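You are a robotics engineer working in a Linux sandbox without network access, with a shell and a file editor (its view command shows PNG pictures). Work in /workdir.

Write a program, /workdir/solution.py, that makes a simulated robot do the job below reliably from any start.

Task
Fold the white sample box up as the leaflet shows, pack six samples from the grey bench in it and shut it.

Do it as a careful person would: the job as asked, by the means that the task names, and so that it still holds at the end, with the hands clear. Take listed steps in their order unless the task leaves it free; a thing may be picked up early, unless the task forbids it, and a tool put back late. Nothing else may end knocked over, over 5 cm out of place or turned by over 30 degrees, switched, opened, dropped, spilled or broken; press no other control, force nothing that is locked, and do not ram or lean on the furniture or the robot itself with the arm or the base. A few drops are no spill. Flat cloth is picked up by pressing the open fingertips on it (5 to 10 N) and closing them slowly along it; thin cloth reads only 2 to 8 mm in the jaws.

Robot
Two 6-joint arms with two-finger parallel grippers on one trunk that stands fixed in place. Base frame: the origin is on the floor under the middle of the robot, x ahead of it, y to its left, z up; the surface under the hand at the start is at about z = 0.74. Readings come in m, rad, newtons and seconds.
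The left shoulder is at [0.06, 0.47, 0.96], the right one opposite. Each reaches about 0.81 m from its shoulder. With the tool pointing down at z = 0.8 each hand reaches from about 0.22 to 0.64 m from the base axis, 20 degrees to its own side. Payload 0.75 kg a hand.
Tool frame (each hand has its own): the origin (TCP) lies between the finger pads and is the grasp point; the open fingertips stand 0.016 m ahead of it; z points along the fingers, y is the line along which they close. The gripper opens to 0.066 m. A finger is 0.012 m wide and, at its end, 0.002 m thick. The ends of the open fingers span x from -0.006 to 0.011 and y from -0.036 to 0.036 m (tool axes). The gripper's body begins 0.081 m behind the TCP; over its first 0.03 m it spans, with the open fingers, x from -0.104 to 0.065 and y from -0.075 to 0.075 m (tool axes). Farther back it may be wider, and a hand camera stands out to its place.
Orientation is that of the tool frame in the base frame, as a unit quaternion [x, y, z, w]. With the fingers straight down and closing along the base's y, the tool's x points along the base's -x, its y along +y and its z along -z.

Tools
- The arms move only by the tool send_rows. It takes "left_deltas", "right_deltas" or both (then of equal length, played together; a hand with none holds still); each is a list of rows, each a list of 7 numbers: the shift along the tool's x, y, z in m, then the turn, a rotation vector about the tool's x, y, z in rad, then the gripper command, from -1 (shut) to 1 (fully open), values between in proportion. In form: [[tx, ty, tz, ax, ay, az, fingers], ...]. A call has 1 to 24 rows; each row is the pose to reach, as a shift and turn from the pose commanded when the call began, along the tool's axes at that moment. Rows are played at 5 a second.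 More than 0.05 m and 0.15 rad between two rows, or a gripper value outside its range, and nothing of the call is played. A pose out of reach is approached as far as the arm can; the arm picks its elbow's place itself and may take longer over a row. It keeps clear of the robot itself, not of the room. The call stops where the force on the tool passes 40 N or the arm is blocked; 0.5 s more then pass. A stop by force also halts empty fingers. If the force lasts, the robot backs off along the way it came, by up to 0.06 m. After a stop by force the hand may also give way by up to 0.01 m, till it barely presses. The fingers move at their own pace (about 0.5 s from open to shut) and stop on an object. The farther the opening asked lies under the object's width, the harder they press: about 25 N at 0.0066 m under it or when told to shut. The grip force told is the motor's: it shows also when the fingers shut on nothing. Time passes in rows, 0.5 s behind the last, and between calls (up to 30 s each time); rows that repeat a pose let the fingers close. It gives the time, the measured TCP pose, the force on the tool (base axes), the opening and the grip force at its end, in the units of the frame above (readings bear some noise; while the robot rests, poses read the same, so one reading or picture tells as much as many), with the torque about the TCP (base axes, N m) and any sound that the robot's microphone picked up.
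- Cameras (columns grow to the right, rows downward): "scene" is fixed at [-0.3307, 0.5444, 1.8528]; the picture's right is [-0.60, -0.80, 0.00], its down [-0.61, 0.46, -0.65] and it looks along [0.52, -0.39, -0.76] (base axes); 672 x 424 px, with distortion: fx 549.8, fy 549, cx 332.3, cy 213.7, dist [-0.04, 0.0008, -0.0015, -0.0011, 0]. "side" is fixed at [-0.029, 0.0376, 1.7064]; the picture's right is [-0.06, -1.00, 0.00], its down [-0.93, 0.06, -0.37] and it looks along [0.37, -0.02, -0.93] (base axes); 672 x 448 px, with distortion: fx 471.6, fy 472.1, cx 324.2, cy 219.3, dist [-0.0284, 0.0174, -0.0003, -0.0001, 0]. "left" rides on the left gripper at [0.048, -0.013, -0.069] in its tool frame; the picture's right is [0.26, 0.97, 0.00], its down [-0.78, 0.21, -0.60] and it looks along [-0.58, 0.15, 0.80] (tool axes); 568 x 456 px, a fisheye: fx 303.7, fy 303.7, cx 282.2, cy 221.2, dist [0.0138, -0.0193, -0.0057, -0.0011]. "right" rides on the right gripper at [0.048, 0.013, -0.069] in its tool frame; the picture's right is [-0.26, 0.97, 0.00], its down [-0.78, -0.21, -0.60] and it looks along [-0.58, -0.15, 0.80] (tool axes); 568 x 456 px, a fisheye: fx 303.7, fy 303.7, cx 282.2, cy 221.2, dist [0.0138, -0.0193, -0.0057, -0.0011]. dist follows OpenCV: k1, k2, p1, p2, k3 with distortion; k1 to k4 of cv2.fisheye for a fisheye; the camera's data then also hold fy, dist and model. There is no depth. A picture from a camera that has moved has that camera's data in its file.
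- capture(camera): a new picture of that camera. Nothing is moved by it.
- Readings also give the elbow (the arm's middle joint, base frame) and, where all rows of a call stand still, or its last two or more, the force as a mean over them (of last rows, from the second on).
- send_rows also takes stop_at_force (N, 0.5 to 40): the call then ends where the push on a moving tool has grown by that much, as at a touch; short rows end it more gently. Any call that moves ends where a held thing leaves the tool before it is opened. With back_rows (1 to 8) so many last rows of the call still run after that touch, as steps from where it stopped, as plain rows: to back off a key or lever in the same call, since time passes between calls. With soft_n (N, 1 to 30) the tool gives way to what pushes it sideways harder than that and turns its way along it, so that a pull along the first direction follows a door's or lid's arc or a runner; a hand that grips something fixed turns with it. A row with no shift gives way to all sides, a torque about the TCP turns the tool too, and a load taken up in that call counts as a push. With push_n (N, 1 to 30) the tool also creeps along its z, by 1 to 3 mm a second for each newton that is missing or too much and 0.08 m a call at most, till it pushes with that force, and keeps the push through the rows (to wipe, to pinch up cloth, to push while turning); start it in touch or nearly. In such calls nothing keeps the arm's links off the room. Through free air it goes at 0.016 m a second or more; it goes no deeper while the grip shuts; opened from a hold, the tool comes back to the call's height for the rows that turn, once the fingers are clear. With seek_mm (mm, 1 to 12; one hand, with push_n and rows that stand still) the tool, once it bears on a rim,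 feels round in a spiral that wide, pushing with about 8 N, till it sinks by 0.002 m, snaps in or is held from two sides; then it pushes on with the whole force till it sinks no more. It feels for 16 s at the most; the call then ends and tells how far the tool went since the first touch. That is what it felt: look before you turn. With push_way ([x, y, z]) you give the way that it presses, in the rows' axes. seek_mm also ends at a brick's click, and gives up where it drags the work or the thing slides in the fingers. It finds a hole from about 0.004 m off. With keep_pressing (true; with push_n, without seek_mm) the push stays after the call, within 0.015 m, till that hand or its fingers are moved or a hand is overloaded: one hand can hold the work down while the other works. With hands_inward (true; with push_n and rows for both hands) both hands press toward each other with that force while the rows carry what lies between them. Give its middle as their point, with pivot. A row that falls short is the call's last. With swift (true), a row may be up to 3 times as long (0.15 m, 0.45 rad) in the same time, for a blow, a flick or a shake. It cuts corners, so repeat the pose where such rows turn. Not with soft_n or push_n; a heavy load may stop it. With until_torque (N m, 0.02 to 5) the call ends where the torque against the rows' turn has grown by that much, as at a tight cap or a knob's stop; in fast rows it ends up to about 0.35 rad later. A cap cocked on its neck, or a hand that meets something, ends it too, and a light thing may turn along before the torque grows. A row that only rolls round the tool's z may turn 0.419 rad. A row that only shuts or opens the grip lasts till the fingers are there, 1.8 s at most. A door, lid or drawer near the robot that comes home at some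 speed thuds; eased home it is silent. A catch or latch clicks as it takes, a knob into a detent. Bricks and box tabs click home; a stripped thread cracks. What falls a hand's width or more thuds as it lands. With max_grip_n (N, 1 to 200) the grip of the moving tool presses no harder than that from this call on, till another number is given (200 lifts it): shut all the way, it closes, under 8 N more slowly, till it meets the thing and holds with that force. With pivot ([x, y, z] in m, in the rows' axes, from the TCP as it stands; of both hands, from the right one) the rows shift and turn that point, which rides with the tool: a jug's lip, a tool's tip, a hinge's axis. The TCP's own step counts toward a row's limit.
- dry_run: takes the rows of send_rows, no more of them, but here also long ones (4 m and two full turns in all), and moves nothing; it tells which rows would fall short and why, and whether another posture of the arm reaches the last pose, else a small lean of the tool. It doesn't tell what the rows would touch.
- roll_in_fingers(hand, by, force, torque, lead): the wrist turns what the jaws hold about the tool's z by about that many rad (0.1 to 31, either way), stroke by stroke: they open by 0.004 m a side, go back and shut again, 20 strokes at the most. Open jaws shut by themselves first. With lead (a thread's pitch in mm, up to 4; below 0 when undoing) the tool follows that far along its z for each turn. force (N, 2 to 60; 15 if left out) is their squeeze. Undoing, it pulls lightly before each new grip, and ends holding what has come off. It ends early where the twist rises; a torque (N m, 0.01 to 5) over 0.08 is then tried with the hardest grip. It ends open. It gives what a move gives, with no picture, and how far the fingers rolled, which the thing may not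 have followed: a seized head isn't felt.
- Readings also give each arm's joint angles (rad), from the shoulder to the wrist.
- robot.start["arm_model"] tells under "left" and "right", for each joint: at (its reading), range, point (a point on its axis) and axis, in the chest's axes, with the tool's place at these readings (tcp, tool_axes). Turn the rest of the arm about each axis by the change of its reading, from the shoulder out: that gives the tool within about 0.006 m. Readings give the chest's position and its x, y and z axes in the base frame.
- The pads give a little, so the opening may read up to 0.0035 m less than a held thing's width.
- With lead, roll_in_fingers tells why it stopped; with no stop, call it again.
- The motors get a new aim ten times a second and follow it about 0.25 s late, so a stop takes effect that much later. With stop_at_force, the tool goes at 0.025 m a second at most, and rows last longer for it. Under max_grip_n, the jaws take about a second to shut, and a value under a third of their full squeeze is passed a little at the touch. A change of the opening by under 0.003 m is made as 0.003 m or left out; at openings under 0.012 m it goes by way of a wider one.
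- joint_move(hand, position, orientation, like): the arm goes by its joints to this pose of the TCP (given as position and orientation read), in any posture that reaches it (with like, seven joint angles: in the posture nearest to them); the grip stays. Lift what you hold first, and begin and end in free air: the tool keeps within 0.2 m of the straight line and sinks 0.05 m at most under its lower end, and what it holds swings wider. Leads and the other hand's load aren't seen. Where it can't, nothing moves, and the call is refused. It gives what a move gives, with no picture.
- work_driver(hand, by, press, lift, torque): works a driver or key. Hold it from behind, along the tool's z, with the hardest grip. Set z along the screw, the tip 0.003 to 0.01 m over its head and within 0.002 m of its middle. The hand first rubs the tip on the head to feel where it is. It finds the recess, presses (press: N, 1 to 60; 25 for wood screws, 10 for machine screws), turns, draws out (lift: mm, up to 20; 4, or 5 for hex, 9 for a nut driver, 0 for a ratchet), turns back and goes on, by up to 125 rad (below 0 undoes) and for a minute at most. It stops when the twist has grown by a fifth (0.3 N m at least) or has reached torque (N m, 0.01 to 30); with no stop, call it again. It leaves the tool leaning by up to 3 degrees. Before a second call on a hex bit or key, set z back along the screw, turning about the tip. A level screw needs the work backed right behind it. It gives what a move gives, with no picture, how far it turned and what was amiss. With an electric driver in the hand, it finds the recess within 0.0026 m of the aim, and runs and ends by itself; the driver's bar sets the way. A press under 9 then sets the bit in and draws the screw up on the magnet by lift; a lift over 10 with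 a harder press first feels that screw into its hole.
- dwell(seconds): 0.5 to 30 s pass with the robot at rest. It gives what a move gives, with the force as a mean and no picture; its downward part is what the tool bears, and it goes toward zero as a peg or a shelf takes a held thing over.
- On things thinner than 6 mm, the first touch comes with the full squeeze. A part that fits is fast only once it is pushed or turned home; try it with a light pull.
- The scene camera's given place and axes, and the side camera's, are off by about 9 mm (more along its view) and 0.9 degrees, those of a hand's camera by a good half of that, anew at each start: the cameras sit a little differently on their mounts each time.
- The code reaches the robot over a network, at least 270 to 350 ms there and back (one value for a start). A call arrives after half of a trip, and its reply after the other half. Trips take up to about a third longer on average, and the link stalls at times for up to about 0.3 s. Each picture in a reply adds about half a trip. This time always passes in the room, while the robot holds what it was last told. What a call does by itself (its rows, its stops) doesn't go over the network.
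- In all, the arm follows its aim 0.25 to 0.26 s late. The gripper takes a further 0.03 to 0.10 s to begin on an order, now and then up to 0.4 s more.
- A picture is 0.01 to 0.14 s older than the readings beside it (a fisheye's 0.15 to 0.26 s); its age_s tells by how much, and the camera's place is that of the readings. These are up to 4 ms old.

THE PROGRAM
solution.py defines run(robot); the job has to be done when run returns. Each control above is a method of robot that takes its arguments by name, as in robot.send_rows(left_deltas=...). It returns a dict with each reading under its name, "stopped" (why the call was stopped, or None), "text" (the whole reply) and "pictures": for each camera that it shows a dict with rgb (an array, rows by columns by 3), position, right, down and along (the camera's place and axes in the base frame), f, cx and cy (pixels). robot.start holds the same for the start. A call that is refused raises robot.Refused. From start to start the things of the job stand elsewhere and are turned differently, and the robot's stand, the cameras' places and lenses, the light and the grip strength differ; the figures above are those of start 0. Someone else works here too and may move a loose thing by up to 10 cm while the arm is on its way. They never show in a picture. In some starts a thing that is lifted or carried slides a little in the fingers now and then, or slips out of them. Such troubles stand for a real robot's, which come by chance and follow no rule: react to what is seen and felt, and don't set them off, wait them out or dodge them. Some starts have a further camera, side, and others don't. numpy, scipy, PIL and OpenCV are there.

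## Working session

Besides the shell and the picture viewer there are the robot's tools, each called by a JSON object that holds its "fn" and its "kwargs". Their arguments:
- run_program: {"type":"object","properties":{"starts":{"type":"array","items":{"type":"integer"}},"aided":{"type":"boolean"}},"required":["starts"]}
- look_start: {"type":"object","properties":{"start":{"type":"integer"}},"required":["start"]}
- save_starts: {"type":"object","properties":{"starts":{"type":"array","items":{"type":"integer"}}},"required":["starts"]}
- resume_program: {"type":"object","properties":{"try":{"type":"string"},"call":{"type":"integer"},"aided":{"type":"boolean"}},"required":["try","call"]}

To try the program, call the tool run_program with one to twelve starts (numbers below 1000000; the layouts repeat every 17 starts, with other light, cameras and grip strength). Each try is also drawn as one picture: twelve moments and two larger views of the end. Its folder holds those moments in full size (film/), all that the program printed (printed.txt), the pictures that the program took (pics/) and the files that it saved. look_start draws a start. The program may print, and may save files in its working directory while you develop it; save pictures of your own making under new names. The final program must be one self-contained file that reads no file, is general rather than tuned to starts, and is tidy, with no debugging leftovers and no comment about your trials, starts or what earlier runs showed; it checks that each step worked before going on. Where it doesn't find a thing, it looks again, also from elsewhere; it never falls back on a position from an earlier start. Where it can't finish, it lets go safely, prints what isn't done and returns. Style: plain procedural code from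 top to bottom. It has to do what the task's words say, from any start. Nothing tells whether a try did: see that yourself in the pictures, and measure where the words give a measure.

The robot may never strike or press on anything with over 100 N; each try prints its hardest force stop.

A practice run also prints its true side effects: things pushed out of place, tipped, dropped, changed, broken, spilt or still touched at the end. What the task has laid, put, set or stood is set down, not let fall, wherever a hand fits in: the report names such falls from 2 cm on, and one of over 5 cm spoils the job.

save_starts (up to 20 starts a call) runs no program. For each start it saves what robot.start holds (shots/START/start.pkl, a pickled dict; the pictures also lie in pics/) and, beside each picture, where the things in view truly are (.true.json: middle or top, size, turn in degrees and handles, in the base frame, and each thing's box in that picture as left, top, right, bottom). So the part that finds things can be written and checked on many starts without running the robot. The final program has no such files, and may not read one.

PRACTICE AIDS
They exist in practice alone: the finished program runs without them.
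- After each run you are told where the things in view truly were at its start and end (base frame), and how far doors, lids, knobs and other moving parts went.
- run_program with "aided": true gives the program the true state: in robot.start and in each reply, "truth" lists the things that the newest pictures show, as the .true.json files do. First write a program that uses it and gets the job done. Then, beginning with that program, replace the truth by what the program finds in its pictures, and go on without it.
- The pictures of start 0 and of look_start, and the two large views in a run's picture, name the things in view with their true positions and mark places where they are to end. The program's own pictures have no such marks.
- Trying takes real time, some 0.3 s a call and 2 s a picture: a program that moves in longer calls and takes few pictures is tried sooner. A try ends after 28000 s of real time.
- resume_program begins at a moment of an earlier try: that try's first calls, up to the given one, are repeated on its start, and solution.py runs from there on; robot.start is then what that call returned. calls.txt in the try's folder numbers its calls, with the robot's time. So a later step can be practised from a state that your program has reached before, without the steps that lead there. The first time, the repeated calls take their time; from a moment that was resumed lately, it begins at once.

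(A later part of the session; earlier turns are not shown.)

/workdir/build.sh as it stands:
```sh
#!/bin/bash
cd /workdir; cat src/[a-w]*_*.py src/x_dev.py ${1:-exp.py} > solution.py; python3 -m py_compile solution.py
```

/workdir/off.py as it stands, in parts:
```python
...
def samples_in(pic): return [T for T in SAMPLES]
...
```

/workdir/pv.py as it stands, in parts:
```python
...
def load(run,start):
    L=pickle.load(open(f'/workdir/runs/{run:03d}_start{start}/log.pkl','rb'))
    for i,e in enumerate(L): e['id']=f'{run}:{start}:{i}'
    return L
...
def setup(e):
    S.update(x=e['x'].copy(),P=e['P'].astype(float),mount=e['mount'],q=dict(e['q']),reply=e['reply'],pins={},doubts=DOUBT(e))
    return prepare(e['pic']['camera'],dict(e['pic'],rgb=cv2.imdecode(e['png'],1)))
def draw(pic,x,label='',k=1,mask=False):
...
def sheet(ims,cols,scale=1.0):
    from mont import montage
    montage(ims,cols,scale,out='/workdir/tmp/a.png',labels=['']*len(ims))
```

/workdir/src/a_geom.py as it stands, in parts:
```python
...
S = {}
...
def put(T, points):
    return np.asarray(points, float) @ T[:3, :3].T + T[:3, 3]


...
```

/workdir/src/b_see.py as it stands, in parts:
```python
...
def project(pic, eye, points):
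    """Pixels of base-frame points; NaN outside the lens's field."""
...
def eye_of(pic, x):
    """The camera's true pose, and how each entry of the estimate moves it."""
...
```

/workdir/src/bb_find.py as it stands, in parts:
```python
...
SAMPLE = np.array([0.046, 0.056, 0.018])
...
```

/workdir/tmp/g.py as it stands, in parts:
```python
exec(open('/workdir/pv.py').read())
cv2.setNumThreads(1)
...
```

View /workdir/tmp/a.png

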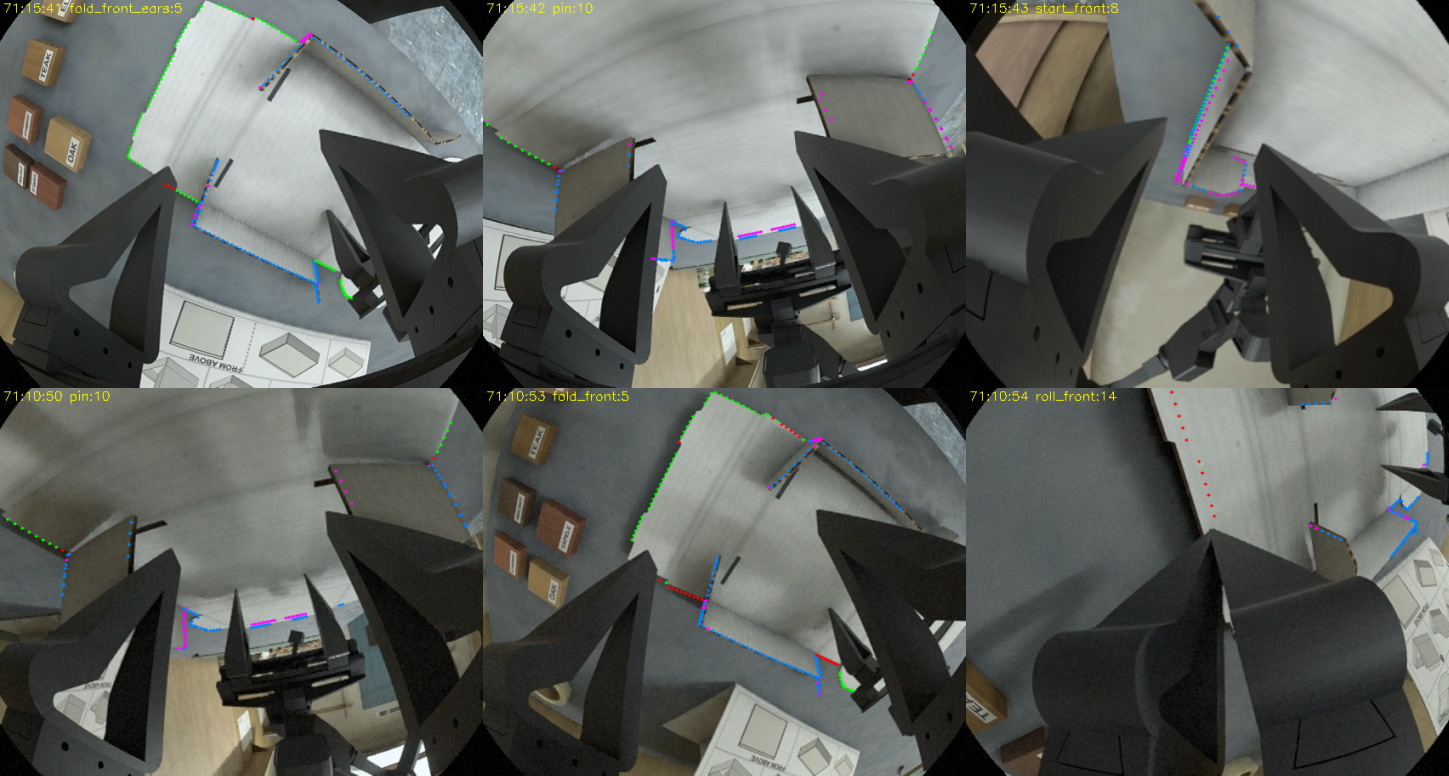

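```bash
cd /workdir; sed -n 60,265p src/b_see.py; cat src/bb_find.py | sed -n 1,50p
```

```text
    S["P"][index, index] += np.square(spread)


def fold_slot(name):
    return SLOT["folds"].start + FOLDS.index(name)


def set_fold(name, degrees, spread):
    i = fold_slot(name)
    S["x"][i], S["P"][i], S["P"][:, i] = np.radians(degrees), 0, 0
    loosen(i, np.radians(spread))


def box_pose(x=None):
    e = (S["x"] if x is None else x)[SLOT["box"]]
    return frame(spin(Z * e[2]) @ spin([e[0], e[1], 0]), e[3:] + BENCH * Z)


def fold_angles(x=None):
    return dict(zip(FOLDS, np.degrees((S["x"] if x is None else x)[SLOT["folds"]])))


def true_tool(hand, q):
    return chain(hand, q, S["x"][SLOT[hand]])[-1]


def eye_of(pic, x):
    """The camera's true pose, and how each entry of the estimate moves it."""
    name, motion = pic["camera"], np.zeros((6, len(x)))
    e = x[SLOT[name]]
    if name in HANDS:
        frames = chain(name, pic["joints"], e)
        frames.append(frames[-1] @ S["mount"][name] @ small(e[42:]))
    else:
        frames = [given_pose(pic) @ small(e)]
    motion[:, SLOT[name]] = np.hstack([twists(T) for T in frames])
    motion[:, SLOT["jitter"]] = twists(frames[-1])
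    return frames[-1] @ small(x[SLOT["jitter"]]), motion


def prepare(name, pic):
    pic = dict(pic, camera=name, grey=cv2.GaussianBlur(pic["rgb"].min(2).astype(np.float32), (0, 0), 0.7))
    pic["white"], pic["shade"] = np.percentile(pic["grey"], 98), np.log(pic["grey"] + 12)
    if name in HANDS:
        pic["joints"] = joints_for(name, given_pose(pic) @ inv(S["mount"][name]), S["q"][name])
        pic["width"] = S["reply"][name + "_width"]
    pic["balls"] = np.vstack([arm_balls(hand, S["q"][hand], S["reply"][hand + "_width"]) for hand in HANDS])
    return pic


def hidden(pic, eye, points):
    """Which points the robot's own arms hide from the eye."""
    centres, radii = pic["balls"][:, :3] - eye, pic["balls"][:, 3]
    outside = np.linalg.norm(centres, axis=1) > radii + 0.012
    centres, radii, sight = centres[outside], radii[outside], points - eye
    along = np.clip(unit(sight) @ centres.T, 0, np.linalg.norm(sight, axis=1)[:, None])
    return ((centres ** 2).sum(1) - 2 * along * (unit(sight) @ centres.T) + along ** 2 < radii ** 2).any(1)


def box_edges(pic, x):
    """Where the card's white faces end in the picture, as the estimate x has it.

    Gives pixels, normals, their slopes by x, the panels, and how many pixels farther out the brown cut face ends.
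    That last is NaN where lit card lies before the bench, so that nothing beyond it can be brighter."""
    eye, eye_motion = eye_of(pic, x)
    frames, origin = panel_frames(box_pose(x), fold_angles(x)), eye[:3, 3]
    T = np.array([frames[name] for name in NAMES])[RIM_PANEL]
    middle = np.einsum("nij,nj->ni", T[:, :3, :3], RIM_PLACE) + T[:, :3, 3]
    outward, face, sight = np.einsum("nij,nj->ni", T[:, :3, :3], RIM_NORMAL), T[:, :3, 2], middle - origin
    face = face * -np.sign((face * sight).sum(1))[:, None]
    across = unit(np.cross(sight, np.cross(outward, face)))
    across *= np.sign((across * outward).sum(1))[:, None]
    distance = np.linalg.norm(sight, axis=1)
    pixel = distance / pic["f"]
    cut = np.maximum(0, -CARD * (face * across).sum(1)) * ~RIM_CREASE
    points = middle + np.where(RIM_CREASE[:, None], across, face) * CARD / 2
    behind = first_hit(frames, origin, unit(points + across * (cut + 2.5 * pixel)[:, None] - origin))[0] - distance
    keep = np.isinf(behind) | ~RIM_CREASE & (behind > np.where(cut > 0.9 * pixel, -0.006, 0.012))
    keep &= first_hit(frames, origin, unit(sight), RIM_PANEL)[0] > distance - 0.005 * RIM_CREASE - 0.001
    cut[np.isinf(behind) & (face[:, 2] > 0.75) & (unit(sight)[:, 2] < -0.4)] = np.nan
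    pixels, slopes = pixel_slopes(pic, eye, points)
    height, width = pic["grey"].shape
    along = np.nan_to_num(np.einsum("nij,nj->ni", slopes, np.cross(outward, face)))
    keep &= np.arange(len(keep)) * 0.618 % 1 < np.linalg.norm(along, axis=1) * 0.005 / 3
    keep &= (pixels > 4).all(1) & (pixels < [width - 5, height - 5]).all(1) & ~hidden(pic, origin, points)
    points, pixels, slopes, panel = points[keep], pixels[keep], slopes[keep], RIM_PANEL[keep]
    normals = unit(along[keep, ::-1] * [1, -1])
    normals *= np.sign(np.einsum("ni,nij,nj->n", normals, slopes, across[keep]))[:, None]
    pull = np.einsum("ni,nij->nj", normals, slopes)
    wrench = np.c_[np.cross(points, pull), pull]
    J = -wrench @ eye_motion
    J[:, SLOT["box"]] = wrench @ np.c_[twists(frames["base"])[:, :3], twists(np.eye(4))[:, 3:]]
    for j, name in enumerate(FOLDS):
        point, axis = crease(name)
        axis = frames[name][:3, :3] @ axis
        J[:, fold_slot(name)] = wrench @ np.r_[axis, np.cross(put(frames[name], point), axis)] * CARRIES[panel, j]
    return pixels, normals, J, panel, cut[keep] * (pull * across[keep]).sum(1)


def finger_edges(pic, x):
    """The outline of a hand's own fingertips in its camera."""
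    name = pic["camera"]
    eye = S["mount"][name] @ small(x[SLOT[name]][42:])
    points, ways = [], []
    for side in (-1, 1):
        for (a, b), count in zip(FINGER_EDGES if pic["width"] > 0.01 else FINGER_EDGES[:1], (12, 5, 12)):
            for t in np.linspace(0.15, 0.9, count):
                points.append((a + (b - a) * t + Y * pic["width"] / 2) * [1, side, 1])
                ways.append((b - a) * [1, side, 1] * side)
    points = np.array(points)
    pixels, slopes = pixel_slopes(pic, eye, points)
    normals = unit(np.einsum("nij,nj->ni", slopes, ways)[:, ::-1] * [-1, 1])
    pull = np.einsum("ni,nij->nj", normals, slopes)
    J = np.zeros((len(points), len(x)))
    J[:, SLOT[name].stop - 6:SLOT[name].stop] = -np.c_[np.cross(points, pull), pull] @ twists(eye)
    return pixels, normals, J, np.full(len(points), -1), np.full(len(points), np.nan)


def contrasts(pic, edges, reach):
    """Offsets along the edges' normals, and for each how much the picture darkens there or brightens beyond the cut face."""
    pixels, normals, _, _, cut = edges
    offsets = np.arange(-reach - 0.5, reach + 0.6, 0.5)

    def shade(shift):
        return sample(pic["shade"], pixels[:, None] + (offsets + np.reshape(shift, (-1, 1)))[..., None] * normals[:, None])

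    return offsets, np.fmax(shade(-1) - shade(1), 0) + np.fmax(shade(cut + 1) - shade(cut - 1), 0)


def nearest_edges(pic, edges, reach):
    """For each edge point the offset of its best match within reach, and that match's contrast."""
    offsets, contrast = contrasts(pic, edges, reach)
    peaks = np.where((contrast >= np.roll(contrast, 1, 1)) & (contrast > np.roll(contrast, -1, 1)), contrast, 0)
    peaks[:, [0, -1]] = 0
    k, i = (peaks * (1 - 0.6 * (offsets / reach) ** 2)).argmax(1).clip(1, len(offsets) - 2), np.arange(len(peaks))
    a, b, c = contrast[i, k - 1], contrast[i, k], contrast[i, k + 1]
    return offsets[k] + np.clip(0.25 * (a - c) / (a - 2 * b + c - 1e-9), -0.5, 0.5), peaks[i, k]


def fit(pic, model, reaches, guess, noise=0.8):
    """Match a model's edges with the picture, from coarse to fine. Gives the new estimate and what matched."""
    prior, P = S["x"].copy(), S["P"].copy()
    jitter = SLOT["jitter"]
    prior[jitter], P[jitter], P[:, jitter] = 0, 0, 0
    P[jitter, jitter] = np.diag(np.square([0.0015] * 3 + [0.0004] * 3))
    x = guess
    for reach in reaches:
        edges = model(pic, x)
        J, panel = edges[2:4]
        if len(J) < 8:
            return dict(x=prior, P=P, panel=panel, good=np.zeros(len(panel), bool))
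        miss, contrast = nearest_edges(pic, edges, reach)
        new = x
        for _ in range(4):
            weight = (contrast > FAINT) / (1 + ((miss - J @ (new - x)) / (reach / (2 if new is x else 5))) ** 2) / max(noise, reach / 5) ** 2
            gain = np.linalg.solve(np.eye(len(x)) + P @ (J.T * weight) @ J, P)
            new = prior + gain @ (J.T @ (weight * (miss + J @ (x - prior))))
        good = (contrast > FAINT) & (abs(miss - J @ (new - x)) < 1.2)
        x = new
    return dict(x=x, P=(gain + gain.T) / 2, panel=panel, good=good)


def best_guess(pic, x, without=(), tries=1500):
    """Among estimates drawn from the uncertainty around x, the one whose edges best lie on the picture's."""
    edges = box_edges(pic, x)
    keep = ~CARRIES[edges[3]][:, [FOLDS.index(name) for name in without]].any(1)
    if keep.sum() < 8:
        return x
    offsets, contrast = contrasts(pic, [part[keep] for part in edges], 60)
    values, vectors = np.linalg.eigh(S["P"])
    draws = np.random.default_rng(0).normal(size=(len(values), tries)) * np.linspace(0, 1.3, tries)
    J, best = edges[2][keep] @ vectors * np.sqrt(values.clip(0)), np.zeros(len(values))
    for scale, blur in ((1, 8), (0.6, 6), (0.35, 4), (0.2, 3), (0.1, 2)):
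        near = ndimage.gaussian_filter1d(ndimage.maximum_filter1d(np.clip(contrast / FAINT - 0.7, 0, 2), blur, 1), blur / 2, 1)
        steps = best[:, None] + draws * scale
        at = np.clip(np.round(2 * (J @ steps - offsets[0])), 0, len(offsets) - 1).astype(int)
        best = steps[:, (np.take_along_axis(near, at, 1).sum(0) - ((np.linalg.pinv(J, 0.01) @ J @ steps) ** 2).sum(0)).argmax()]
    return x + vectors * np.sqrt(values.clip(0)) @ np.linalg.pinv(J, 0.01) @ J @ best


def best_folds(pic, x, names, choices):
    """The estimate x with these folds at that choice of angles which best explains the picture."""
    slots, scores, trials = [fold_slot(name) for name in names], [], []
    for angles in np.radians(choices):
        trial = x.copy()
        trial[slots] = angles
        miss, contrast = nearest_edges(pic, box_edges(pic, trial), 4)
        scores.append((np.clip(contrast / FAINT - 0.7, 0, 1) * np.exp(-(miss / 3) ** 2) - 0.35).sum() - 4 * abs(angles - x[slots]).max())
        trials.append(trial)
    return trials[np.argmax(scores)]


def match_box(pic, doubts):
    """The estimate brought into line with a picture. The doubts tell what angles some folds may have, {names: choices}."""
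    x = best_guess(pic, S["x"], sum(doubts, ()))
    for names, choices in doubts.items():
        x = best_folds(pic, x, names, choices)
        for name in names:
            set_fold(name, fold_angles(x)[name], 4)
    if doubts:
        x = best_guess(pic, x)
    return fit(pic, box_edges, (8, 5, 3, 3), x)


def accept(result):
    S["x"], S["P"] = result["x"], result["P"]


# ---------------------------------------------------------------- finding things

CELL = 0.002
GRID = np.stack(np.meshgrid(np.arange(0.05, 0.85, CELL), np.arange(-0.55, 0.75, CELL), indexing="ij"), -1)
SAMPLE = np.array([0.046, 0.056, 0.018])


def from_above(pic, image, height=0.0, coarse=1):
    """An image of this camera laid out on a level plane over the bench; zero where it isn't seen."""
    grid = GRID[::coarse, ::coarse]
    pixels = project(pic, eye_of(pic, S["x"])[0], np.dstack([grid, np.full(grid.shape[:2], BENCH + height)]))
    return cv2.remap(image.astype(np.float32), np.nan_to_num(pixels, nan=-9).astype(np.float32), None, cv2.INTER_LINEAR)


def warmth_of(pic):
    """The log of red over blue: lowest on the bench, higher on card and highest on wood."""
    colour = cv2.GaussianBlur(pic["rgb"].astype(np.float32), (0, 0), 0.8) + 8
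    return np.log(colour[..., 0] / colour[..., 2])


def search_box(pics, reach, turned):
    """Put the box where its low parts cover most card and least bench, within so many m and degrees of where it was."""
    grid, levels = GRID[::3, ::3], []
    for pic in pics:
        light, warmth = pic["grey"] / pic["white"], warmth_of(pic)
        warmth -= np.percentile(warmth[light > 0.25], 15)
        level = np.maximum(np.interp(light, [0.5, 0.68], [-1, 1]), np.interp(warmth, [0.08, 0.16], [-1, 1])) * np.interp(light, [0.12, 0.25], [0, 1])
        level = from_above(pic, level, coarse=3)
        levels.append(level * ~hidden(pic, given_pose(pic)[:3, 3], np.c_[grid.reshape(-1, 2), np.full(level.size, BENCH)]).reshape(level.shape))
    centre, best = box_pose()[:3, 3], (-np.inf,)
    for yaw in np.degrees(rotvec(box_pose()[:3, :3])[2]) + np.arange(-turned, turned + 1, 4):
        frames, score = panel_frames(frame(turn(Z, yaw), centre), fold_angles()), 0
        for pic, level in zip(pics, levels):
            eye, shapes = given_pose(pic)[:3, 3], np.zeros((2, 141, 141), np.float32)
            for name in NAMES:
                corners = put(frames[name], np.c_[np.array(PANELS[name][3]) * MM, np.zeros(len(PANELS[name][3]))])
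                shadow = eye + (corners - eye) * ((BENCH - eye[2]) / np.minimum(corners[:, 2:] - eye[2], -0.02))
                cv2.fillPoly(shapes[int(corners[:, 2].max() > BENCH + 0.07)], [np.round((shadow - centre)[:, 1::-1] / (3 * CELL) + 70).astype(np.int32)], 1)
            ring = (cv2.dilate(shapes[0], np.ones((9, 9))) - shapes[0]) * (1 - shapes[1])
            score = score + cv2.filter2D(level, -1, shapes[0] - ring, borderType=cv2.BORDER_CONSTANT)
        score[(grid[..., 0] > 0.63) | (np.linalg.norm(grid - centre[:2], axis=2) > reach)] = -np.inf
        cell = np.unravel_index(score.argmax(), score.shape)
        best = max(best, (score[cell], yaw, *grid[cell]))
    S["x"][SLOT["box"]] = [0, 0, np.radians(best[1]), best[2], best[3], 0]
    forget_box(0.018, 4)


def forget_box(shift, degrees):
```

```bash
cd /workdir; sed -n '/== pack 0/,$p' runs/071_start4/trace.txt | cut -c1-200 | head -48; python3 - <<'E'
from pv import *
L=load(71,4)
print([(i,e['who'][:8],e['call']) for i,e in enumerate(L) if e['call']>370][:40], len(L))
E
sed -n 50,95p src/bb_find.py
```

```text
770 == pack 0
774 #332 carry_box:8 box 406,-115,-9 |r 3,-163,79 lag 1,-0,-1 w40.5 g0 F-1,-0,-4
777 #335 look right pack:4 171/185 err -1,-1,-0.2  0.1s
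789 #339 pick:7  |r 130,-169,11 lag 0,1,-1 w66.0 g0 F-1,1,3
793 #342 pick:9  |r 131,-171,13 lag 2,-1,1 w44.9 g33 F1,-0,-0 held -1,-4,4 t0
796 #343 travel<put_in  |r 54,-125,37 lag -1,-1,-2 w44.9 g33 F7,6,-5 held -1,-3,4 t0
800 #344 put_in:8  bw=34 |r 54,35,42 lag -1,-0,-0 w44.9 g33 F-7,-11,1 held -0,-2,3 t0
800 #346 look right put_in:9 78/116 err -1,-2,-0.3  0.1s
803 #347 put_in:12  |r 53,36,15 lag -2,1,0 w44.9 g33 F-1,-1,6 held -1,-1,3 t0
806 #348 put_in:14  |r 53,36,63 lag -1,1,-2 w48.8 g0 F1,1,-4
811 #351 look right pack:4 173/186 err -1,-2,-0.3  0.1s
824 #355 pick:7  |r 206,-153,9 lag -3,-1,-3 w65.8 g0 F-9,-5,2
828 #358 pick:9  |r 210,-153,13 lag 1,-0,1 w44.9 g33 F11,5,0 held -2,-3,4 t0
832 #359 travel<put_in box 408,-112,-8 |r -55,-126,39 lag -1,-2,0 w44.9 g33 F5,5,-4 held -2,-3,4 t1
836 #360 put_in:8  |r -54,35,42 lag 0,-0,0 w44.9 g33 F-4,-9,2 held -1,-2,4 t1
836 #362 look right put_in:9 58/95 err -2,-4,-1.1  0.1s
839 #363 put_in:12  |r -52,39,18 lag 2,4,3 w44.9 g33 F1,1,3 held -2,-0,5 t0
842 #364 put_in:14  |r -54,34,63 lag -1,-1,-2 w48.8 g0 F1,0,-4
847 #367 look right pack:4 168/185 err -1,-1,0.2  0.1s
860 #371 pick:7  |r 54,-263,12 lag -1,-0,0 w65.8 g0 F-1,1,3
861 #372 pick:9  |r 54,-263,12 lag -1,-1,-0 w44.9 g33 F-2,-0,3 held -2,-3,3 t1
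864 #373 travel<put_in  |r -2,-124,40 lag -3,-0,1 w44.9 g32 F-4,-5,2 held -2,-1,3 t1
866 ## stopped in row 6 (right hand): the held thing left the tool; the commanded pose is now the measured one
870 #375 put_in:8  |r -0,34,41 lag -1,-1,-1 w0.0 g26 F-6,-10,1
870 #377 look right put_in:9 75/86 err -1,-1,0.1  0.1s
882 #385 look right pack:4 169/188 err -1,-1,0.1  0.1s
944 #415 look right pack:4 174/189 err -1,-1,0.1  0.1s
1006 #445 look right pack:4 170/187 err -1,-1,0.1  0.1s
1068 #475 look right pack:4 175/188 err -1,-1,0.2  0.1s
1130 #505 look right pack:4 174/188 err -1,-1,0.2  0.1s
1192 #535 look right pack:4 170/185 err -1,-1,0.2  0.1s
1255 #565 look right pack:4 173/187 err -1,-1,0.2  0.1s
1317 #595 look right pack:4 172/187 err -1,-1,0.2  0.1s
1379 #625 look right pack:4 175/188 err -1,-1,0.2  0.1s
1440 #655 look right pack:4 170/188 err -1,-1,0.2  0.1s
1501 #685 look right pack:4 169/188 err -1,-0,0.2  0.1s
1562 #715 look right pack:4 172/189 err -1,-0,0.2  0.1s
1623 #745 look right pack:4 173/189 err -1,-0,0.2  0.1s
1674 pack SETBACK the samples could not be packed
1679 #773 let_go:5  |l -142,475,241 lag 3,-0,1 w65.8 g0 F0,-0,1
1682 #774 let_go:5  |r -2,-115,122 lag -1,0,-0 w65.7 g0 F-0,0,-4
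1690 #780 look right find_box:9 237/273 err -1,-0,0.2  0.1s
1690 == pack 1
1694 #783 look right pack:4 169/186 err -1,-0,0.2  0.1s
1755 #813 look right pack:4 171/189 err -1,-0,0.2  0.1s
1815 #843 look right pack:4 172/187 err -1,-0,0.2  0.1s
1874 #873 look right pack:4 176/189 err -1,-0,0.2  0.1s
1933 #903 look right pack:4 174/188 err -1,-0,0.2  0.1s
[(69, 'put_in:9', 377), (70, 'pack:4', 385), (71, 'find_sam', 388), (72, 'find_sam', 391), (73, 'find_sam', 394), (74, 'find_sam', 397), (75, 'find_sam', 400), (76, 'find_sam', 403), (77, 'find_sam', 406), (78, 'find_sam', 409), (79, 'pick:3', 412), (80, 'pack:4', 415), (81, 'find_sam', 418), (82, 'find_sam', 421), (83, 'find_sam', 424), (84, 'find_sam', 427), (85, 'find_sam', 430), (86, 'find_sam', 433), (87, 'find_sam', 436), (88, 'find_sam', 439), (89, 'pick:3', 442), (90, 'pack:4', 445), (91, 'find_sam', 448), (92, 'find_sam', 451), (93, 'find_sam', 454), (94, 'find_sam', 457), (95, 'find_sam', 460), (96, 'find_sam', 463), (97, 'find_sam', 466), (98, 'find_sam', 469), (99, 'pick:3', 472), (100, 'pack:4', 475), (101, 'find_sam', 478), (102, 'find_sam', 481), (103, 'find_sam', 484), (104, 'find_sam', 487), (105, 'find_sam', 490), (106, 'find_sam', 493), (107, 'find_sam', 496), (108, 'find_sam', 499)] 469
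def forget_box(shift, degrees):
    """The box may have slid and turned by about this much."""
    loosen(SLOT["box"], [0, 0, np.radians(degrees), shift, shift, 0])


def wood_in(pic, least):
    """How much each pixel looks like wood rather than bench, card or robot, from 0 to 1. Wood is at least that much warmer."""
    warmth, red = warmth_of(pic), cv2.GaussianBlur(pic["rgb"][..., 0].astype(np.float32), (0, 0), 0.8)
    lit = (pic["grey"] > 0.25 * pic["white"]) & (warmth < np.percentile(warmth, 70))
    least = np.interp(pic["grey"] / np.median(pic["grey"][lit]), [0.5, 0.75, 1.3, 1.55], [0.2, least, least, 0.2])
    return np.clip((warmth - np.median(warmth[lit])) / least - 1, 0, 1) * np.clip((red - 18) / 8, 0, 1)


def shows(pic, T):
    """Whether a sample lying there would be near enough and in the picture."""
    eye, points = eye_of(pic, S["x"])[0], put(T, SAMPLE * [(x, y, 1) for x in (-0.3, 0.3) for y in (-0.3, 0.3)])
    seen = np.isfinite(sample(pic["grey"], project(pic, eye, points))) & ~hidden(pic, eye[:3, 3], points)
    return seen.all() and np.linalg.norm(T[:3, 3] - eye[:3, 3]) < 0.38


def samples_in(pic):
    """The labelled wooden blocks in a picture, as frames on the bench with x across their short side."""
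    area, tops, sides = np.s_[50:330, 30:400], [], []
    for wood in (wood_in(pic, 0.2), wood_in(pic, 0.05)):
        tops.append(from_above(pic, wood, SAMPLE[2])[area])
        sides.append(np.minimum(tops[-1], from_above(pic, wood)[area]))
    bright = from_above(pic, pic["grey"], SAMPLE[2])[area]
    pale = np.clip((bright / (cv2.medianBlur(bright.astype(np.uint8), 61) + 10.0) - 0.9) / 0.5, 0, 1).astype(np.float32) * (1 - tops[0])
    offsets = np.moveaxis(np.mgrid[-23:24, -23:24], 0, -1) * CELL
    best, yaws = np.zeros(pale.shape), np.zeros(pale.shape)
    for yaw in range(0, 360, 5):
        across, along = np.moveaxis(offsets @ turn(Z, yaw)[:2, :2], -1, 0)
        outside = np.maximum(abs(across) - SAMPLE[0] / 2, abs(along) - SAMPLE[1] / 2)
        body, label, ring = (np.float32(mask / mask.sum()) for mask in (
            (outside < 0) & (along < 0.008), (abs(across) < 0.018) & (abs(along - 0.0165) < 0.006), (outside > 0) & (outside < 0.008)))
        score = np.max([cv2.filter2D(top, -1, body - 0.3 * label) - 1.3 * cv2.filter2D(side, -1, ring) for top, side in zip(tops, sides)], 0)
        score *= np.sqrt(np.clip(cv2.filter2D(pale, -1, label - ring) / 0.6, 0, 1))
        yaws[score > best], best = yaw, np.maximum(best, score)
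    x, y = np.moveaxis(GRID[area], -1, 0)
    best[(x > 0.64) & (y > -0.12) | (x > 0.58) & (y > 0.1)] = 0
    found = []
    while best.max() > 0.72:
        cell = np.unravel_index(best.argmax(), best.shape)
        found.append(frame(turn(Z, yaws[cell]), [x[cell], y[cell], BENCH]))
        best[np.hypot(x - x[cell], y - y[cell]) < 0.052] = 0
    return [T for T in found if shows(pic, T)]
```

```bash
cd /workdir; cat > tmp/w.py <<'E'
# draw found samples (green) and true ones (red): tmp/w.py COLS SCALE ids
exec(open('/workdir/pv.py').read())
ims=[]; cache={}
for id in sys.argv[3:]:
    r,s,i=map(int,id.split(':'))
    if (r,s) not in cache: cache[r,s]=load(r,s)
    e=cache[r,s][i]; pic=setup(e); im=draw(pic,None,id+' '+e['who']); eye=eye_of(pic,S['x'])[0]
    F=samples_in(pic)
    for T in F:
        p=project(pic,eye,put(T,SAMPLE*[(-.5,-.5,1),(.5,-.5,1),(.5,.5,1),(-.5,.5,1)]))
        if np.isfinite(p).all(): cv2.polylines(im,[p.astype(np.int32)],True,(0,255,0),1)
    print(id,[tuple(np.round(T[:2,3]*1000).astype(int).tolist()) for T in F],'true',[(tuple(np.round(np.array(t['centre'])*1000).astype(int).tolist()),t['tilt']) for t in e['samples']])
    ims.append(im)
sheet(ims,int(sys.argv[1]),float(sys.argv[2]))
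E
python3 tmp/w.py 3 0.8 71:4:70 71:4:71 71:4:72 71:4:77 71:4:78 71:4:79; tail -42 runs/071_start4/trace.txt | cut -c1-170 | grep -v "travel<\|pick:7" | head -24
```

```text
71:4:70 [(466, -80), (362, -64)] true [((583, -382, 749), 0), ((503, -381, 749), 0), ((390, -228, 749), 0), ((341, -380, 749), 0), ((361, -68, 752), 0), ((464, -84, 752), 0)]
71:4:71 [(468, -80), (504, -378), (364, -64), (392, -224)] true [((583, -382, 749), 0), ((503, -381, 749), 0), ((390, -228, 749), 0), ((341, -380, 749), 0), ((361, -68, 752), 0), ((464, -84, 752), 0)]
71:4:72 [(364, -64)] true [((583, -382, 749), 0), ((503, -381, 749), 0), ((390, -228, 749), 0), ((341, -380, 749), 0), ((361, -68, 752), 0), ((464, -84, 752), 0)]
71:4:77 [(466, -82)] true [((583, -382, 749), 0), ((503, -381, 749), 0), ((390, -228, 749), 0), ((341, -380, 749), 0), ((361, -68, 752), 0), ((464, -84, 752), 0)]
71:4:78 [(344, -376), (392, -224), (340, -72)] true [((583, -382, 749), 0), ((503, -381, 749), 0), ((390, -228, 749), 0), ((341, -380, 749), 0), ((361, -68, 752), 0), ((464, -84, 752), 0)]
71:4:79 [(346, -378)] true [((583, -382, 749), 0), ((503, -381, 749), 0), ((390, -228, 749), 0), ((341, -380, 749), 0), ((361, -68, 752), 0), ((464, -84, 752), 0)]
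3343 #1589 pick:9  |r 219,-240,14 lag 4,-0,2 w44.9 g33 F13,4,0 held -3,-3,4 t1
3350 #1591 put_in:8  |r -0,-35,41 lag -1,-4,-1 w44.9 g33 F0,-0,3 held -2,-0,5 t0
3350 #1593 look right put_in:9 41/44 err -1,0,-0.1  0.1s
3353 #1594 put_in:12  |r -0,-35,17 lag -1,-4,2 w44.9 g33 F-0,-1,7 held -2,-1,5 t0
3356 #1595 put_in:14  |r 1,-34,64 lag 0,-3,-1 w48.8 g0 F1,-1,-5
3362 #1598 look right pack:4 163/184 err -1,0,-0.0  0.1s
3362 pack ok
3362 == shut 0
3372 #1601 backstop:5  |r -1,-89,33 lag -1,-3,0 w49.8 g0 F-5,-4,3
3386 #1605 lean_lid:5 box 406,-114,-7 bw=90 l=35 |l -90,8,134 lag 1,1,-0 w62.8 g0 F-3,8,1
3386 #1607 look left lean_lid:8 123/134 err -0,0,-0.2  0.1s
3389 #1608 lean_lid:9  |r -2,-107,53 lag -1,-1,-1 w49.8 g0 F4,3,-6
3397 #1612 look right wings_in:7 122/146 err 1,2,0.0  0.1sbox 405,-115,-7
3402 #1613 wings_in:9 box 404,-115,-7 |r 109,-7,132 lag -1,-2,-0 w1.8 g32 F2,-0,3
3404 #1614 wings_in:11  |l -86,9,138 lag 0,1,-0 w62.8 g0 F-6,11,-0
3407 #1615 wings_in:12 box 404,-119,-6 llw=101 rlw=96 |l -65,0,135 lag -2,-2,2 w63.4 g2 F-12,13,0 |r 88,-16,126 lag -2,-5,-0 w1.8 g33 F11,2,-5
3408 #1616 wings_in:15  |l -65,0,135 lag -1,-2,2 w63.3 g2 F-12,13,0 |r 88,-16,126 lag -3,-5,-1 w1.8 g32 F11,1,-6
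3410 #1617 wings_in:15  bw=91 llw=102 |l -65,-1,135 lag -1,-4,2 w63.1 g1 F-5,-0,2 |r 87,-16,127 lag -3,-4,-0 w1.8 g33 F8,0,-5
3412 #1618 wings_in:15 box 404,-117,-6 l=41 llw=104 |l -63,-6,127 lag 0,-1,1 w63.1 g1 F-1,-3,4 |r 87,-21,118 lag -3,-3,-0 w1.8 g33 F3,-0,3
3413 #1619 wings_in:15  l=45 llw=102 |l -64,-12,121 lag -1,-1,1 w63.1 g1 F-2,0,4 |r 87,-25,111 lag -3,-2,-0 w1.8 g33 F-3,-2,4
3415 #1620 wings_in:15 box 405,-116,-6 l=50 llw=99 |l -64,-17,113 lag -1,-1,1 w63.1 g1 F-1,-2,4 |r 88,-29,102 lag -2,-1,-0 w1.8 g33 F-3,-1,5
3417 #1621 wings_in:15 box 406,-117,-7 l=55 llw=95 |l -65,-22,103 lag -1,-1,0 w63.1 g1 F-1,-2,3 |r 89,-35,91 lag -1,-3,-1 w1.8 g33 F-2,-1,4
3418 #1622 wings_in:16 box 405,-116,-7 llw=88 rlw=88 |l -71,-20,101 lag 2,1,-2 w62.8 g0 F6,-11,-4 |r 92,-34,91 lag -1,-2,-1 w1.8 g32 F-6,-2,5
3420 #1623 wings_in:18  |l -85,-20,100 lag 1,-0,-2 w55.4 g1 F4,-7,0
```

View /workdir/tmp/a.png

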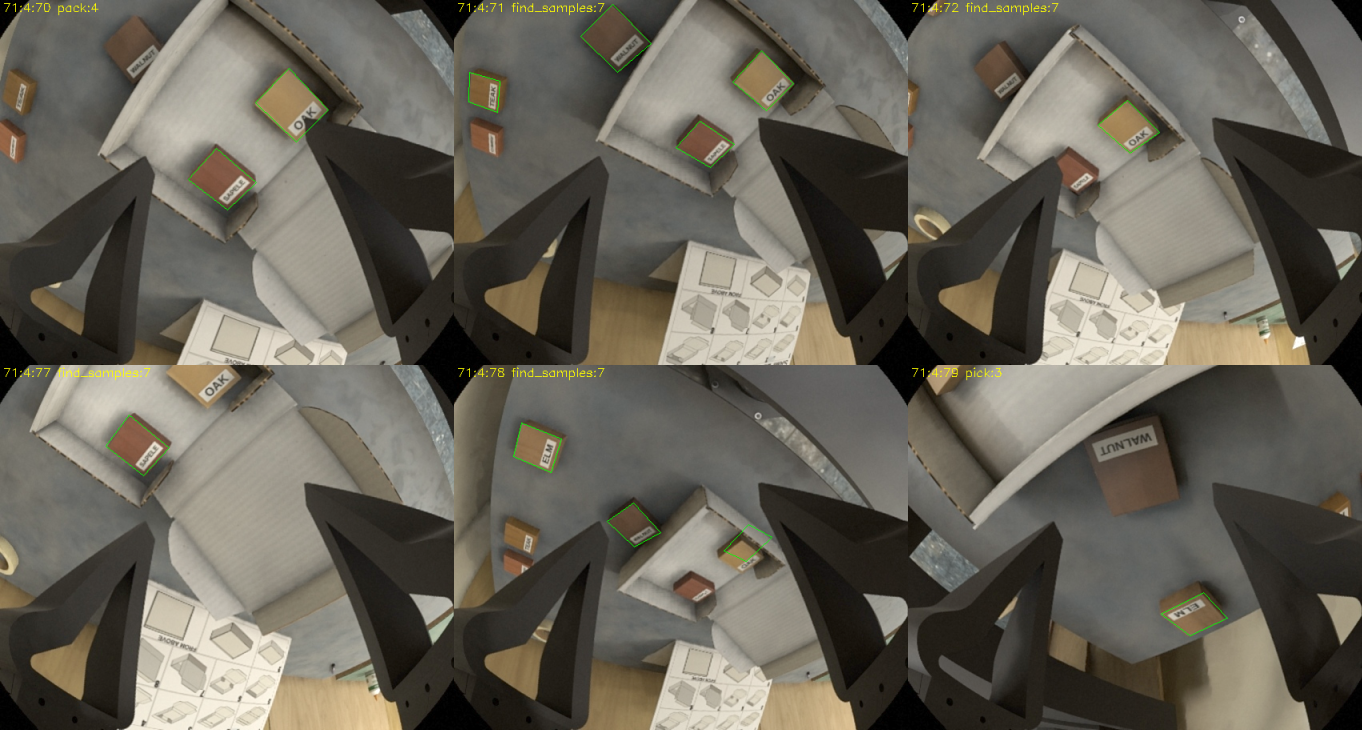

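```bash
cd /workdir; cat tmp/s3.py; sed -n '/== pack 0/,$p' runs/071_start11/trace.txt | cut -c1-190 | grep -v "travel<\|pick:\|put_in:[18]" | head -60
```

```text
exec(open('/workdir/pv.py').read())
from multiprocessing import Pool
cv2.setNumThreads(1)
if len(sys.argv)>1: exec(open(sys.argv[1]).read())
def one(rs):
    out=[]
    for e in load(*rs):
        if not e['who'].startswith(('find_samples','pick')) or (rs[0]==70 and rs[1] in(3,4,10) and int(e['id'].split(':')[2])>20): continue
        if e['who'].startswith('pick') and e['call']%3: continue
        pic=setup(e); eye=eye_of(pic,S['x'])[0]
        SC.clear(); f=samples_in(pic); used=set()
        for t in e['samples']:
            T=frame(turn(Z,t['yaw']),t['centre'])
            P=put(T,[(a,b,0.009) for a in(-.022,0,.022) for b in(-.027,0,.027)])
            px=project(pic,eye,P); vis=not hidden(pic,eye[:3,3],P).any() and np.isfinite(sample(pic['grey'],px)).all() and np.linalg.norm(T[:3,3]-eye[:3,3])<0.42
            d=[np.linalg.norm(F[:2,3]-T[:2,3]) for F in f]
            k=int(np.argmin(d)) if d and min(d)<0.016 else None
            used.add(k)
            inb=in_box(T)
            if k is not None:
                dy=(np.degrees(rotvec(f[k][:3,:3])[2])-t['yaw']+90)%180-90
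                out.append(('hit',e['id'],SC[k],vis,inb,dy,e['who'],np.linalg.norm(eye[:3,3]-T[:3,3])))
            elif vis: out.append(('miss',e['id'],0,vis,inb,np.round(T[:2,3]*1000),e['who'],np.linalg.norm(eye[:3,3]-T[:3,3])))
        for k,F in enumerate(f):
            if k not in used: out.append(('fp',e['id'],SC[k],0,in_box(F),np.round(F[:2,3]*1000),e['who'],0))
    return out
src=open('/workdir/src/bb_find.py').read()
SC=[]
exec(src[src.index('def samples_in'):].replace('found.append(T)','found.append(T); SC.append(best.max())').replace('> 0.66','> 0.45')) if not hasattr(samples_in,'sc') else None
R=sum(Pool(2).map(one,runs()),[])
pickle.dump(R,open('/workdir/tmp/s3.pkl','wb'))
h=[r for r in R if r[0]!='fp' and r[3] and not r[4]]
print('visible',len(h),'score pct',np.percentile([r[2] for r in h],[1,2,5,10,25,50])*100)
print('low',[(r[1],round(float(r[2]),2),r[6][:4],round(r[7],2)) for r in sorted(h,key=lambda r:r[2])[:24]])
print('fp',[(r[1],round(float(r[2]),2),r[4],tuple(map(int,r[5]))) for r in sorted([r for r in R if r[0]=='fp'],key=lambda r:-r[2])[:14]])
print('yaw bad',[(r[1],round(float(r[2]),2),int(r[5])) for r in R if r[0]=='hit' and abs(r[5])>9 and r[2]>0.65][:14])
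711 == pack 0
715 #314 carry_box:8 box 409,-114,-9 |r -4,-169,81 lag 1,-1,1 w40.6 g0 F-1,-0,-5
718 #317 look right pack:4 175/192 err -6,1,-0.8  0.1s
741 #328 look right put_in:9 91/102 err -6,1,-0.8  0.1s
751 #333 look right pack:4 174/191 err -6,1,-0.9  0.1s
774 look right put_in:9 FAILED
774 pack SETBACK the box is not as I expected it
781 #345 set_down:5  |r 210,-147,13 lag 3,-2,1 w55.0 g0 F4,1,-4
783 #346 let_go:5  |l -166,478,239 lag -3,1,-1 w65.5 g0 F-0,-0,-0
786 #347 let_go:5  |r 208,-148,62 lag 1,-3,-0 w65.9 g0 F1,0,-5
793 look right find_box:9 FAILED
798 #354 let_go:5  |l -340,251,240 lag -3,0,-0 w65.5 g0 F1,-0,0
800 #355 let_go:5  |r -28,-130,252 lag -1,-0,1 w65.9 g0 F-2,-15,-4
811 #368 look left find_box:9 284/311 err -5,2,-0.8  0.2s
811 == pack 2
820 #372 look right grip_front:5 74/76 err -6,2,-0.8  0.1s
825 #373 grip_front:7 box 324,-69,-53 iw=90 |r 1,-77,22 lag 1,0,2 w8.6 g29 F-0,3,10
833 #375 carry_box:8 box 408,-112,-10 wt=89 |r 144,-16,78 lag 1,1,-2 w40.6 g0 F-0,0,-5
836 #378 look right pack:4 141/191 err -7,1,-0.0  0.1s
883 #402 look right put_in:9 81/89 err -6,1,-0.0  0.1s
894 #407 look right pack:4 145/191 err -6,2,-0.2  0.1s
917 #418 look right put_in:9 109/128 err -6,1,-0.3  0.1s
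928 #423 look right pack:4 145/189 err -6,2,-0.3  0.1s
949 #433 look right put_in:9 38/38 err -6,2,-0.3  0.1s
960 #438 look right pack:4 146/191 err -7,2,-0.2  0.1s
980 #447 look right put_in:9 41/43 err -7,1,-0.2  0.1s
990 #452 look right pack:4 145/190 err -7,1,-0.8  0.1s
1012 #462 look right put_in:9 42/46 err -7,1,-0.8  0.1s
1022 #467 look right pack:4 143/188 err -7,1,-0.7  0.1s
1022 pack ok
1022 == shut 0
1032 #470 backstop:5  |r 0,-86,33 lag 0,-0,0 w49.9 g0 F-4,-5,4
1047 #474 lean_lid:5 box 402,-111,-10 bw=92 l=38 |l -92,8,133 lag -0,0,-2 w62.4 g0 F-7,11,1
1047 #476 look left lean_lid:8 132/141 err -7,1,-0.9  0.1s
1049 #477 lean_lid:9 box 401,-112,-10 lbe=90 bw=90 |r 0,-109,54 lag 0,-1,-0 w49.9 g0 F5,3,-4
1057 #481 look right wings_in:7 116/149 err -5,1,-1.4  0.1sbox 401,-113,-9
1062 #482 wings_in:9 box 400,-113,-9 |r 108,-7,127 lag -1,0,-2 w2.0 g29 F6,1,1
1063 #483 wings_in:11  |l -86,5,136 lag 1,-1,1 w62.8 g0 F-5,12,0
1067 #484 wings_in:12 box 401,-116,-9 llw=101 rlw=95 |l -62,1,134 lag 1,-1,1 w63.2 g2 F-14,13,1 |r 90,-13,125 lag -1,-2,-2 w2.0 g29 F11,1,-0
1068 #485 wings_in:15  |l -62,1,134 lag 2,-2,1 w63.2 g2 F-3,-1,2 |r 89,-13,125 lag -1,-1,-2 w2.0 g29 F7,-0,0
1070 #486 wings_in:15  |l -62,1,134 lag 1,-2,1 w62.8 g1 F-6,6,1 |r 89,-13,125 lag -1,-1,-2 w2.0 g29 F7,0,-1
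1071 #487 wings_in:15 box 400,-114,-9 l=42 llw=99 |l -64,-5,127 lag -1,-0,1 w63.2 g1 F-2,1,3 |r 88,-17,117 lag -2,1,-1 w2.0 g29 F5,2,3
1073 #488 wings_in:15  l=46 |l -64,-11,120 lag -1,-0,-0 w63.2 g2 F-2,-2,4 |r 88,-22,110 lag -2,1,-1 w2.0 g29 F-2,-1,5
1074 #489 wings_in:15 box 400,-115,-9 l=50 llw=95 |l -66,-17,111 lag -2,-1,-0 w62.8 g1 F-5,5,3 |r 89,-28,100 lag -2,-0,-2 w2.0 g29 F-2,-1,5
1076 #490 wings_in:15 box 400,-114,-9 l=56 |l -65,-22,102 lag -2,-1,-1 w63.2 g1 F-1,-1,3 |r 88,-32,91 lag -2,0,-1 w2.0 g28 F-3,-2,5
1078 #491 wings_in:16 box 400,-114,-10 llw=87 rlw=88 |l -72,-21,100 lag 0,0,-3 w62.8 g0 F7,-13,-4 |r 92,-32,91 lag -2,0,-1 w2.0 g29 F-5,-1,5
1080 #492 wings_in:18  |l -82,-19,100 lag 4,1,-2 w55.4 g3 F4,-4,3
1082 #493 wings_in:19 box 399,-116,-10 |r 93,-107,89 lag 0,1,1 w7.8 g0 F6,1,-6
1084 #494 wings_in:20 box 398,-117,-10 l=67 |l -86,-29,82 lag -1,-0,0 w51.9 g1 F-1,-2,5
1084 #496 look right wings_in:25 108/128 err -6,2,0.4  0.1s
1095 #499 tuck_in:8  l=68 |r 45,-61,94 lag 0,-1,0 w54.6 g0 F1,0,2
1096 #500 tuck_in:9  |l -84,5,120 lag -2,-1,-2 w51.9 g0 F5,-10,-4
1101 #502 backstop:5  |l -20,89,35 lag 0,3,-1 w51.9 g0 F-9,7,4
1105 #503 tuck_in:11 box 395,-114,-8 lf=110 |r 43,-44,89 lag -2,6,3 w30.4 g1 F8,1,-2
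1107 #504 tuck_in:12  l=78 |r 43,-48,66 lag -2,8,8 w31.2 g4 F2,-1,6
1111 #505 tuck_in:13 box 401,-129,-12 l=92 lf=88 |r 44,-73,45 lag -1,-3,-5 w50.3 g1 F-1,-2,9
1113 #506 tuck_in:14  |r 45,-71,110 lag 0,-0,0 w50.3 g0 F0,-0,-5
1115 #507 tuck_in:15  |l -19,121,67 lag 1,-1,-4 w51.9 g0 F9,-6,-5
1125 #512 look right shut:12 151/168 err -4,-0,-0.1 l82/92 0.8s
1125 shut SETBACK the lid is not down
```

```bash
cd /workdir; awk '$1>=751 && $1<=793' runs/071_start11/trace.txt | cut -c1-190; tail -14 runs/071_start11/trace.txt | cut -c1-190; python3 - <<'E'
from pv import *
L=load(71,11)
print([(i,e['who'][:8],e['call']) for i,e in enumerate(L) if 330<e['call']<356 or e['call']>505])
E
```

```text
751 #333 look right pack:4 174/191 err -6,1,-0.9  0.1s
763 #337 pick:7  |r 207,-147,11 lag -0,-2,-1 w65.9 g0 F-1,1,1
767 #339 pick:9  |r 210,-145,12 lag 2,1,-0 w44.9 g29 F3,0,1 held 5,-0,2 t0
770 #340 travel<put_in box 323,-69,-52 |r -52,-124,37 lag 2,-0,-2 w44.9 g30 F6,4,-4 held 2,-2,2 t0
774 #341 put_in:8 box 324,-69,-52 bw=31 |r -55,35,41 lag -1,-0,-1 w44.9 g30 F-5,-8,2 held 2,-1,1 t20
774 look right put_in:9 FAILED
774 pack SETBACK the box is not as I expected it
779 #344 travel<set_down  |r 208,-146,22 lag 0,-1,-2 w44.9 g29 F-3,-1,2 held 2,-1,1 t20
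781 #345 set_down:5  |r 210,-147,13 lag 3,-2,1 w55.0 g0 F4,1,-4
783 #346 let_go:5  |l -166,478,239 lag -3,1,-1 w65.5 g0 F-0,-0,-0
786 #347 let_go:5  |r 208,-148,62 lag 1,-3,-0 w65.9 g0 F1,0,-5
793 look right find_box:9 FAILED
1107 #504 tuck_in:12  l=78 |r 43,-48,66 lag -2,8,8 w31.2 g4 F2,-1,6
1111 #505 tuck_in:13 box 401,-129,-12 l=92 lf=88 |r 44,-73,45 lag -1,-3,-5 w50.3 g1 F-1,-2,9
1113 #506 tuck_in:14  |r 45,-71,110 lag 0,-0,0 w50.3 g0 F0,-0,-5
1115 #507 tuck_in:15  |l -19,121,67 lag 1,-1,-4 w51.9 g0 F9,-6,-5
1125 #512 look right shut:12 151/168 err -4,-0,-0.1 l82/92 0.8s
1125 shut SETBACK the lid is not down
1129 #513 let_go:5  |l -180,488,237 lag -1,0,-3 w65.9 g0 F5,-1,1
1132 #514 let_go:5  |r -20,-5,202 lag -2,1,-1 w65.9 g0 F-6,-10,-2
1138 #520 look right find_box:9 301/323 err -5,0,-0.1  0.2s
1138 == shut 1
1142 #523 look right shut:12 175/192 err -4,0,-0.0  0.8s
1142 shut ok
1146 #524 let_go:5  |l -180,489,236 lag -2,1,-4 w65.9 g0 F4,-0,0
1148 #525 let_go:5  |r -10,-20,203 lag 2,-2,1 w65.9 g0 F-7,-9,-3
[(60, 'pack:4', 333), (61, 'pick:3', 336), (62, 'put_in:9', 343), (63, 'find_box', 351), (64, 'find_box', 353), (96, 'shut:12', 512), (97, 'find_box', 518), (98, 'find_box', 520), (99, 'shut:12', 523)]
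```

```bash
cd /workdir
cat tmp/l.py; cat sub.py; cat res.py | head -40
```

```text
# python3 tmp/l.py FIRST_RUN [who-prefix]: re-match logged looks
exec(open('/workdir/pv.py').read())
from multiprocessing import Pool
import os
cv2.setNumThreads(1)
def one(rs):
    out=[]
    for e in load(*rs):
        if not e.get('look') or len(sys.argv)>2 and not e['who'].startswith(tuple(sys.argv[2:])): continue
        pic=setup(e); x0=S['x'].copy(); res=match_box(pic,S['doubts']); g=res['good']; f=fold_angles(res['x'])
        wrong={n:a for n,a in e['folds'].items() if abs(f[n]-a)>(4 if n in SIDES+LID+FRONT[:1] else 8)}
        out.append((e['pic']['camera'][0]+':'+e['who'].split(':')[0],e['id'],g.sum(),len(g),' '.join(f'{AB[n]}{f[n]:.0f}/{a:.0f}' for n,a in wrong.items()),np.linalg.norm((res['x']-x0)[117:119])*1000))
    return out
R=sum(Pool(2).map(one,runs(int(sys.argv[1]))),[])
for w in dict.fromkeys(r[0] for r in R):
    Q=[r for r in R if r[0]==w]; fr=[r[2]/max(1,r[3]) for r in Q]
    print(f"{w:18} n{len(Q):3} pts {np.median([r[3] for r in Q]):3.0f} good {np.median(fr):.2f} ", '; '.join(f'{r[1]} {r[2]}/{r[3]} {r[4]}' for r,f in zip(Q,fr) if r[4] or f<0.6)[:260])
def sub(p,a,b,n=1):
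    p='/workdir/src/'+p+'.py' if '/' not in p and '.' not in p else p
    s=open(p).read(); assert s.count(a)>=1,(p,a); open(p,'w').write(s.replace(a,b) if n==0 else s.replace(a,b,n))
def cut(p,a,b,new):
    p='/workdir/src/'+p+'.py' if '/' not in p and '.' not in p else p
    s=open(p).read(); i=s.index(a); j=s.index(b,i+1) if b else len(s); open(p,'w').write(s[:i]+new+s[j:])
# python3 res.py STEP UNTIL|- RUN:START ...: build solution.py that resumes those tries at that step
import sys,glob,pickle,base64,zlib,subprocess
subprocess.run(['./build.sh'])
out={}
for a in sys.argv[3:]:
    r,s=a.split(':'); d=glob.glob(f'runs/{int(r):03d}_start{s}')[0]
    c=pickle.load(open(d+'/ckpt.pkl','rb'))[sys.argv[1]]
    out[pickle.loads(c[1])['reply']['clock']]=c; print('try',d[5:],'call',c[0])
open('solution.py','a').write(f'\n\nFROM = "{sys.argv[1]}"\nUNTIL = "{sys.argv[2]}"\nRESUME = "{base64.b64encode(zlib.compress(pickle.dumps(out))).decode()}"\n')
```

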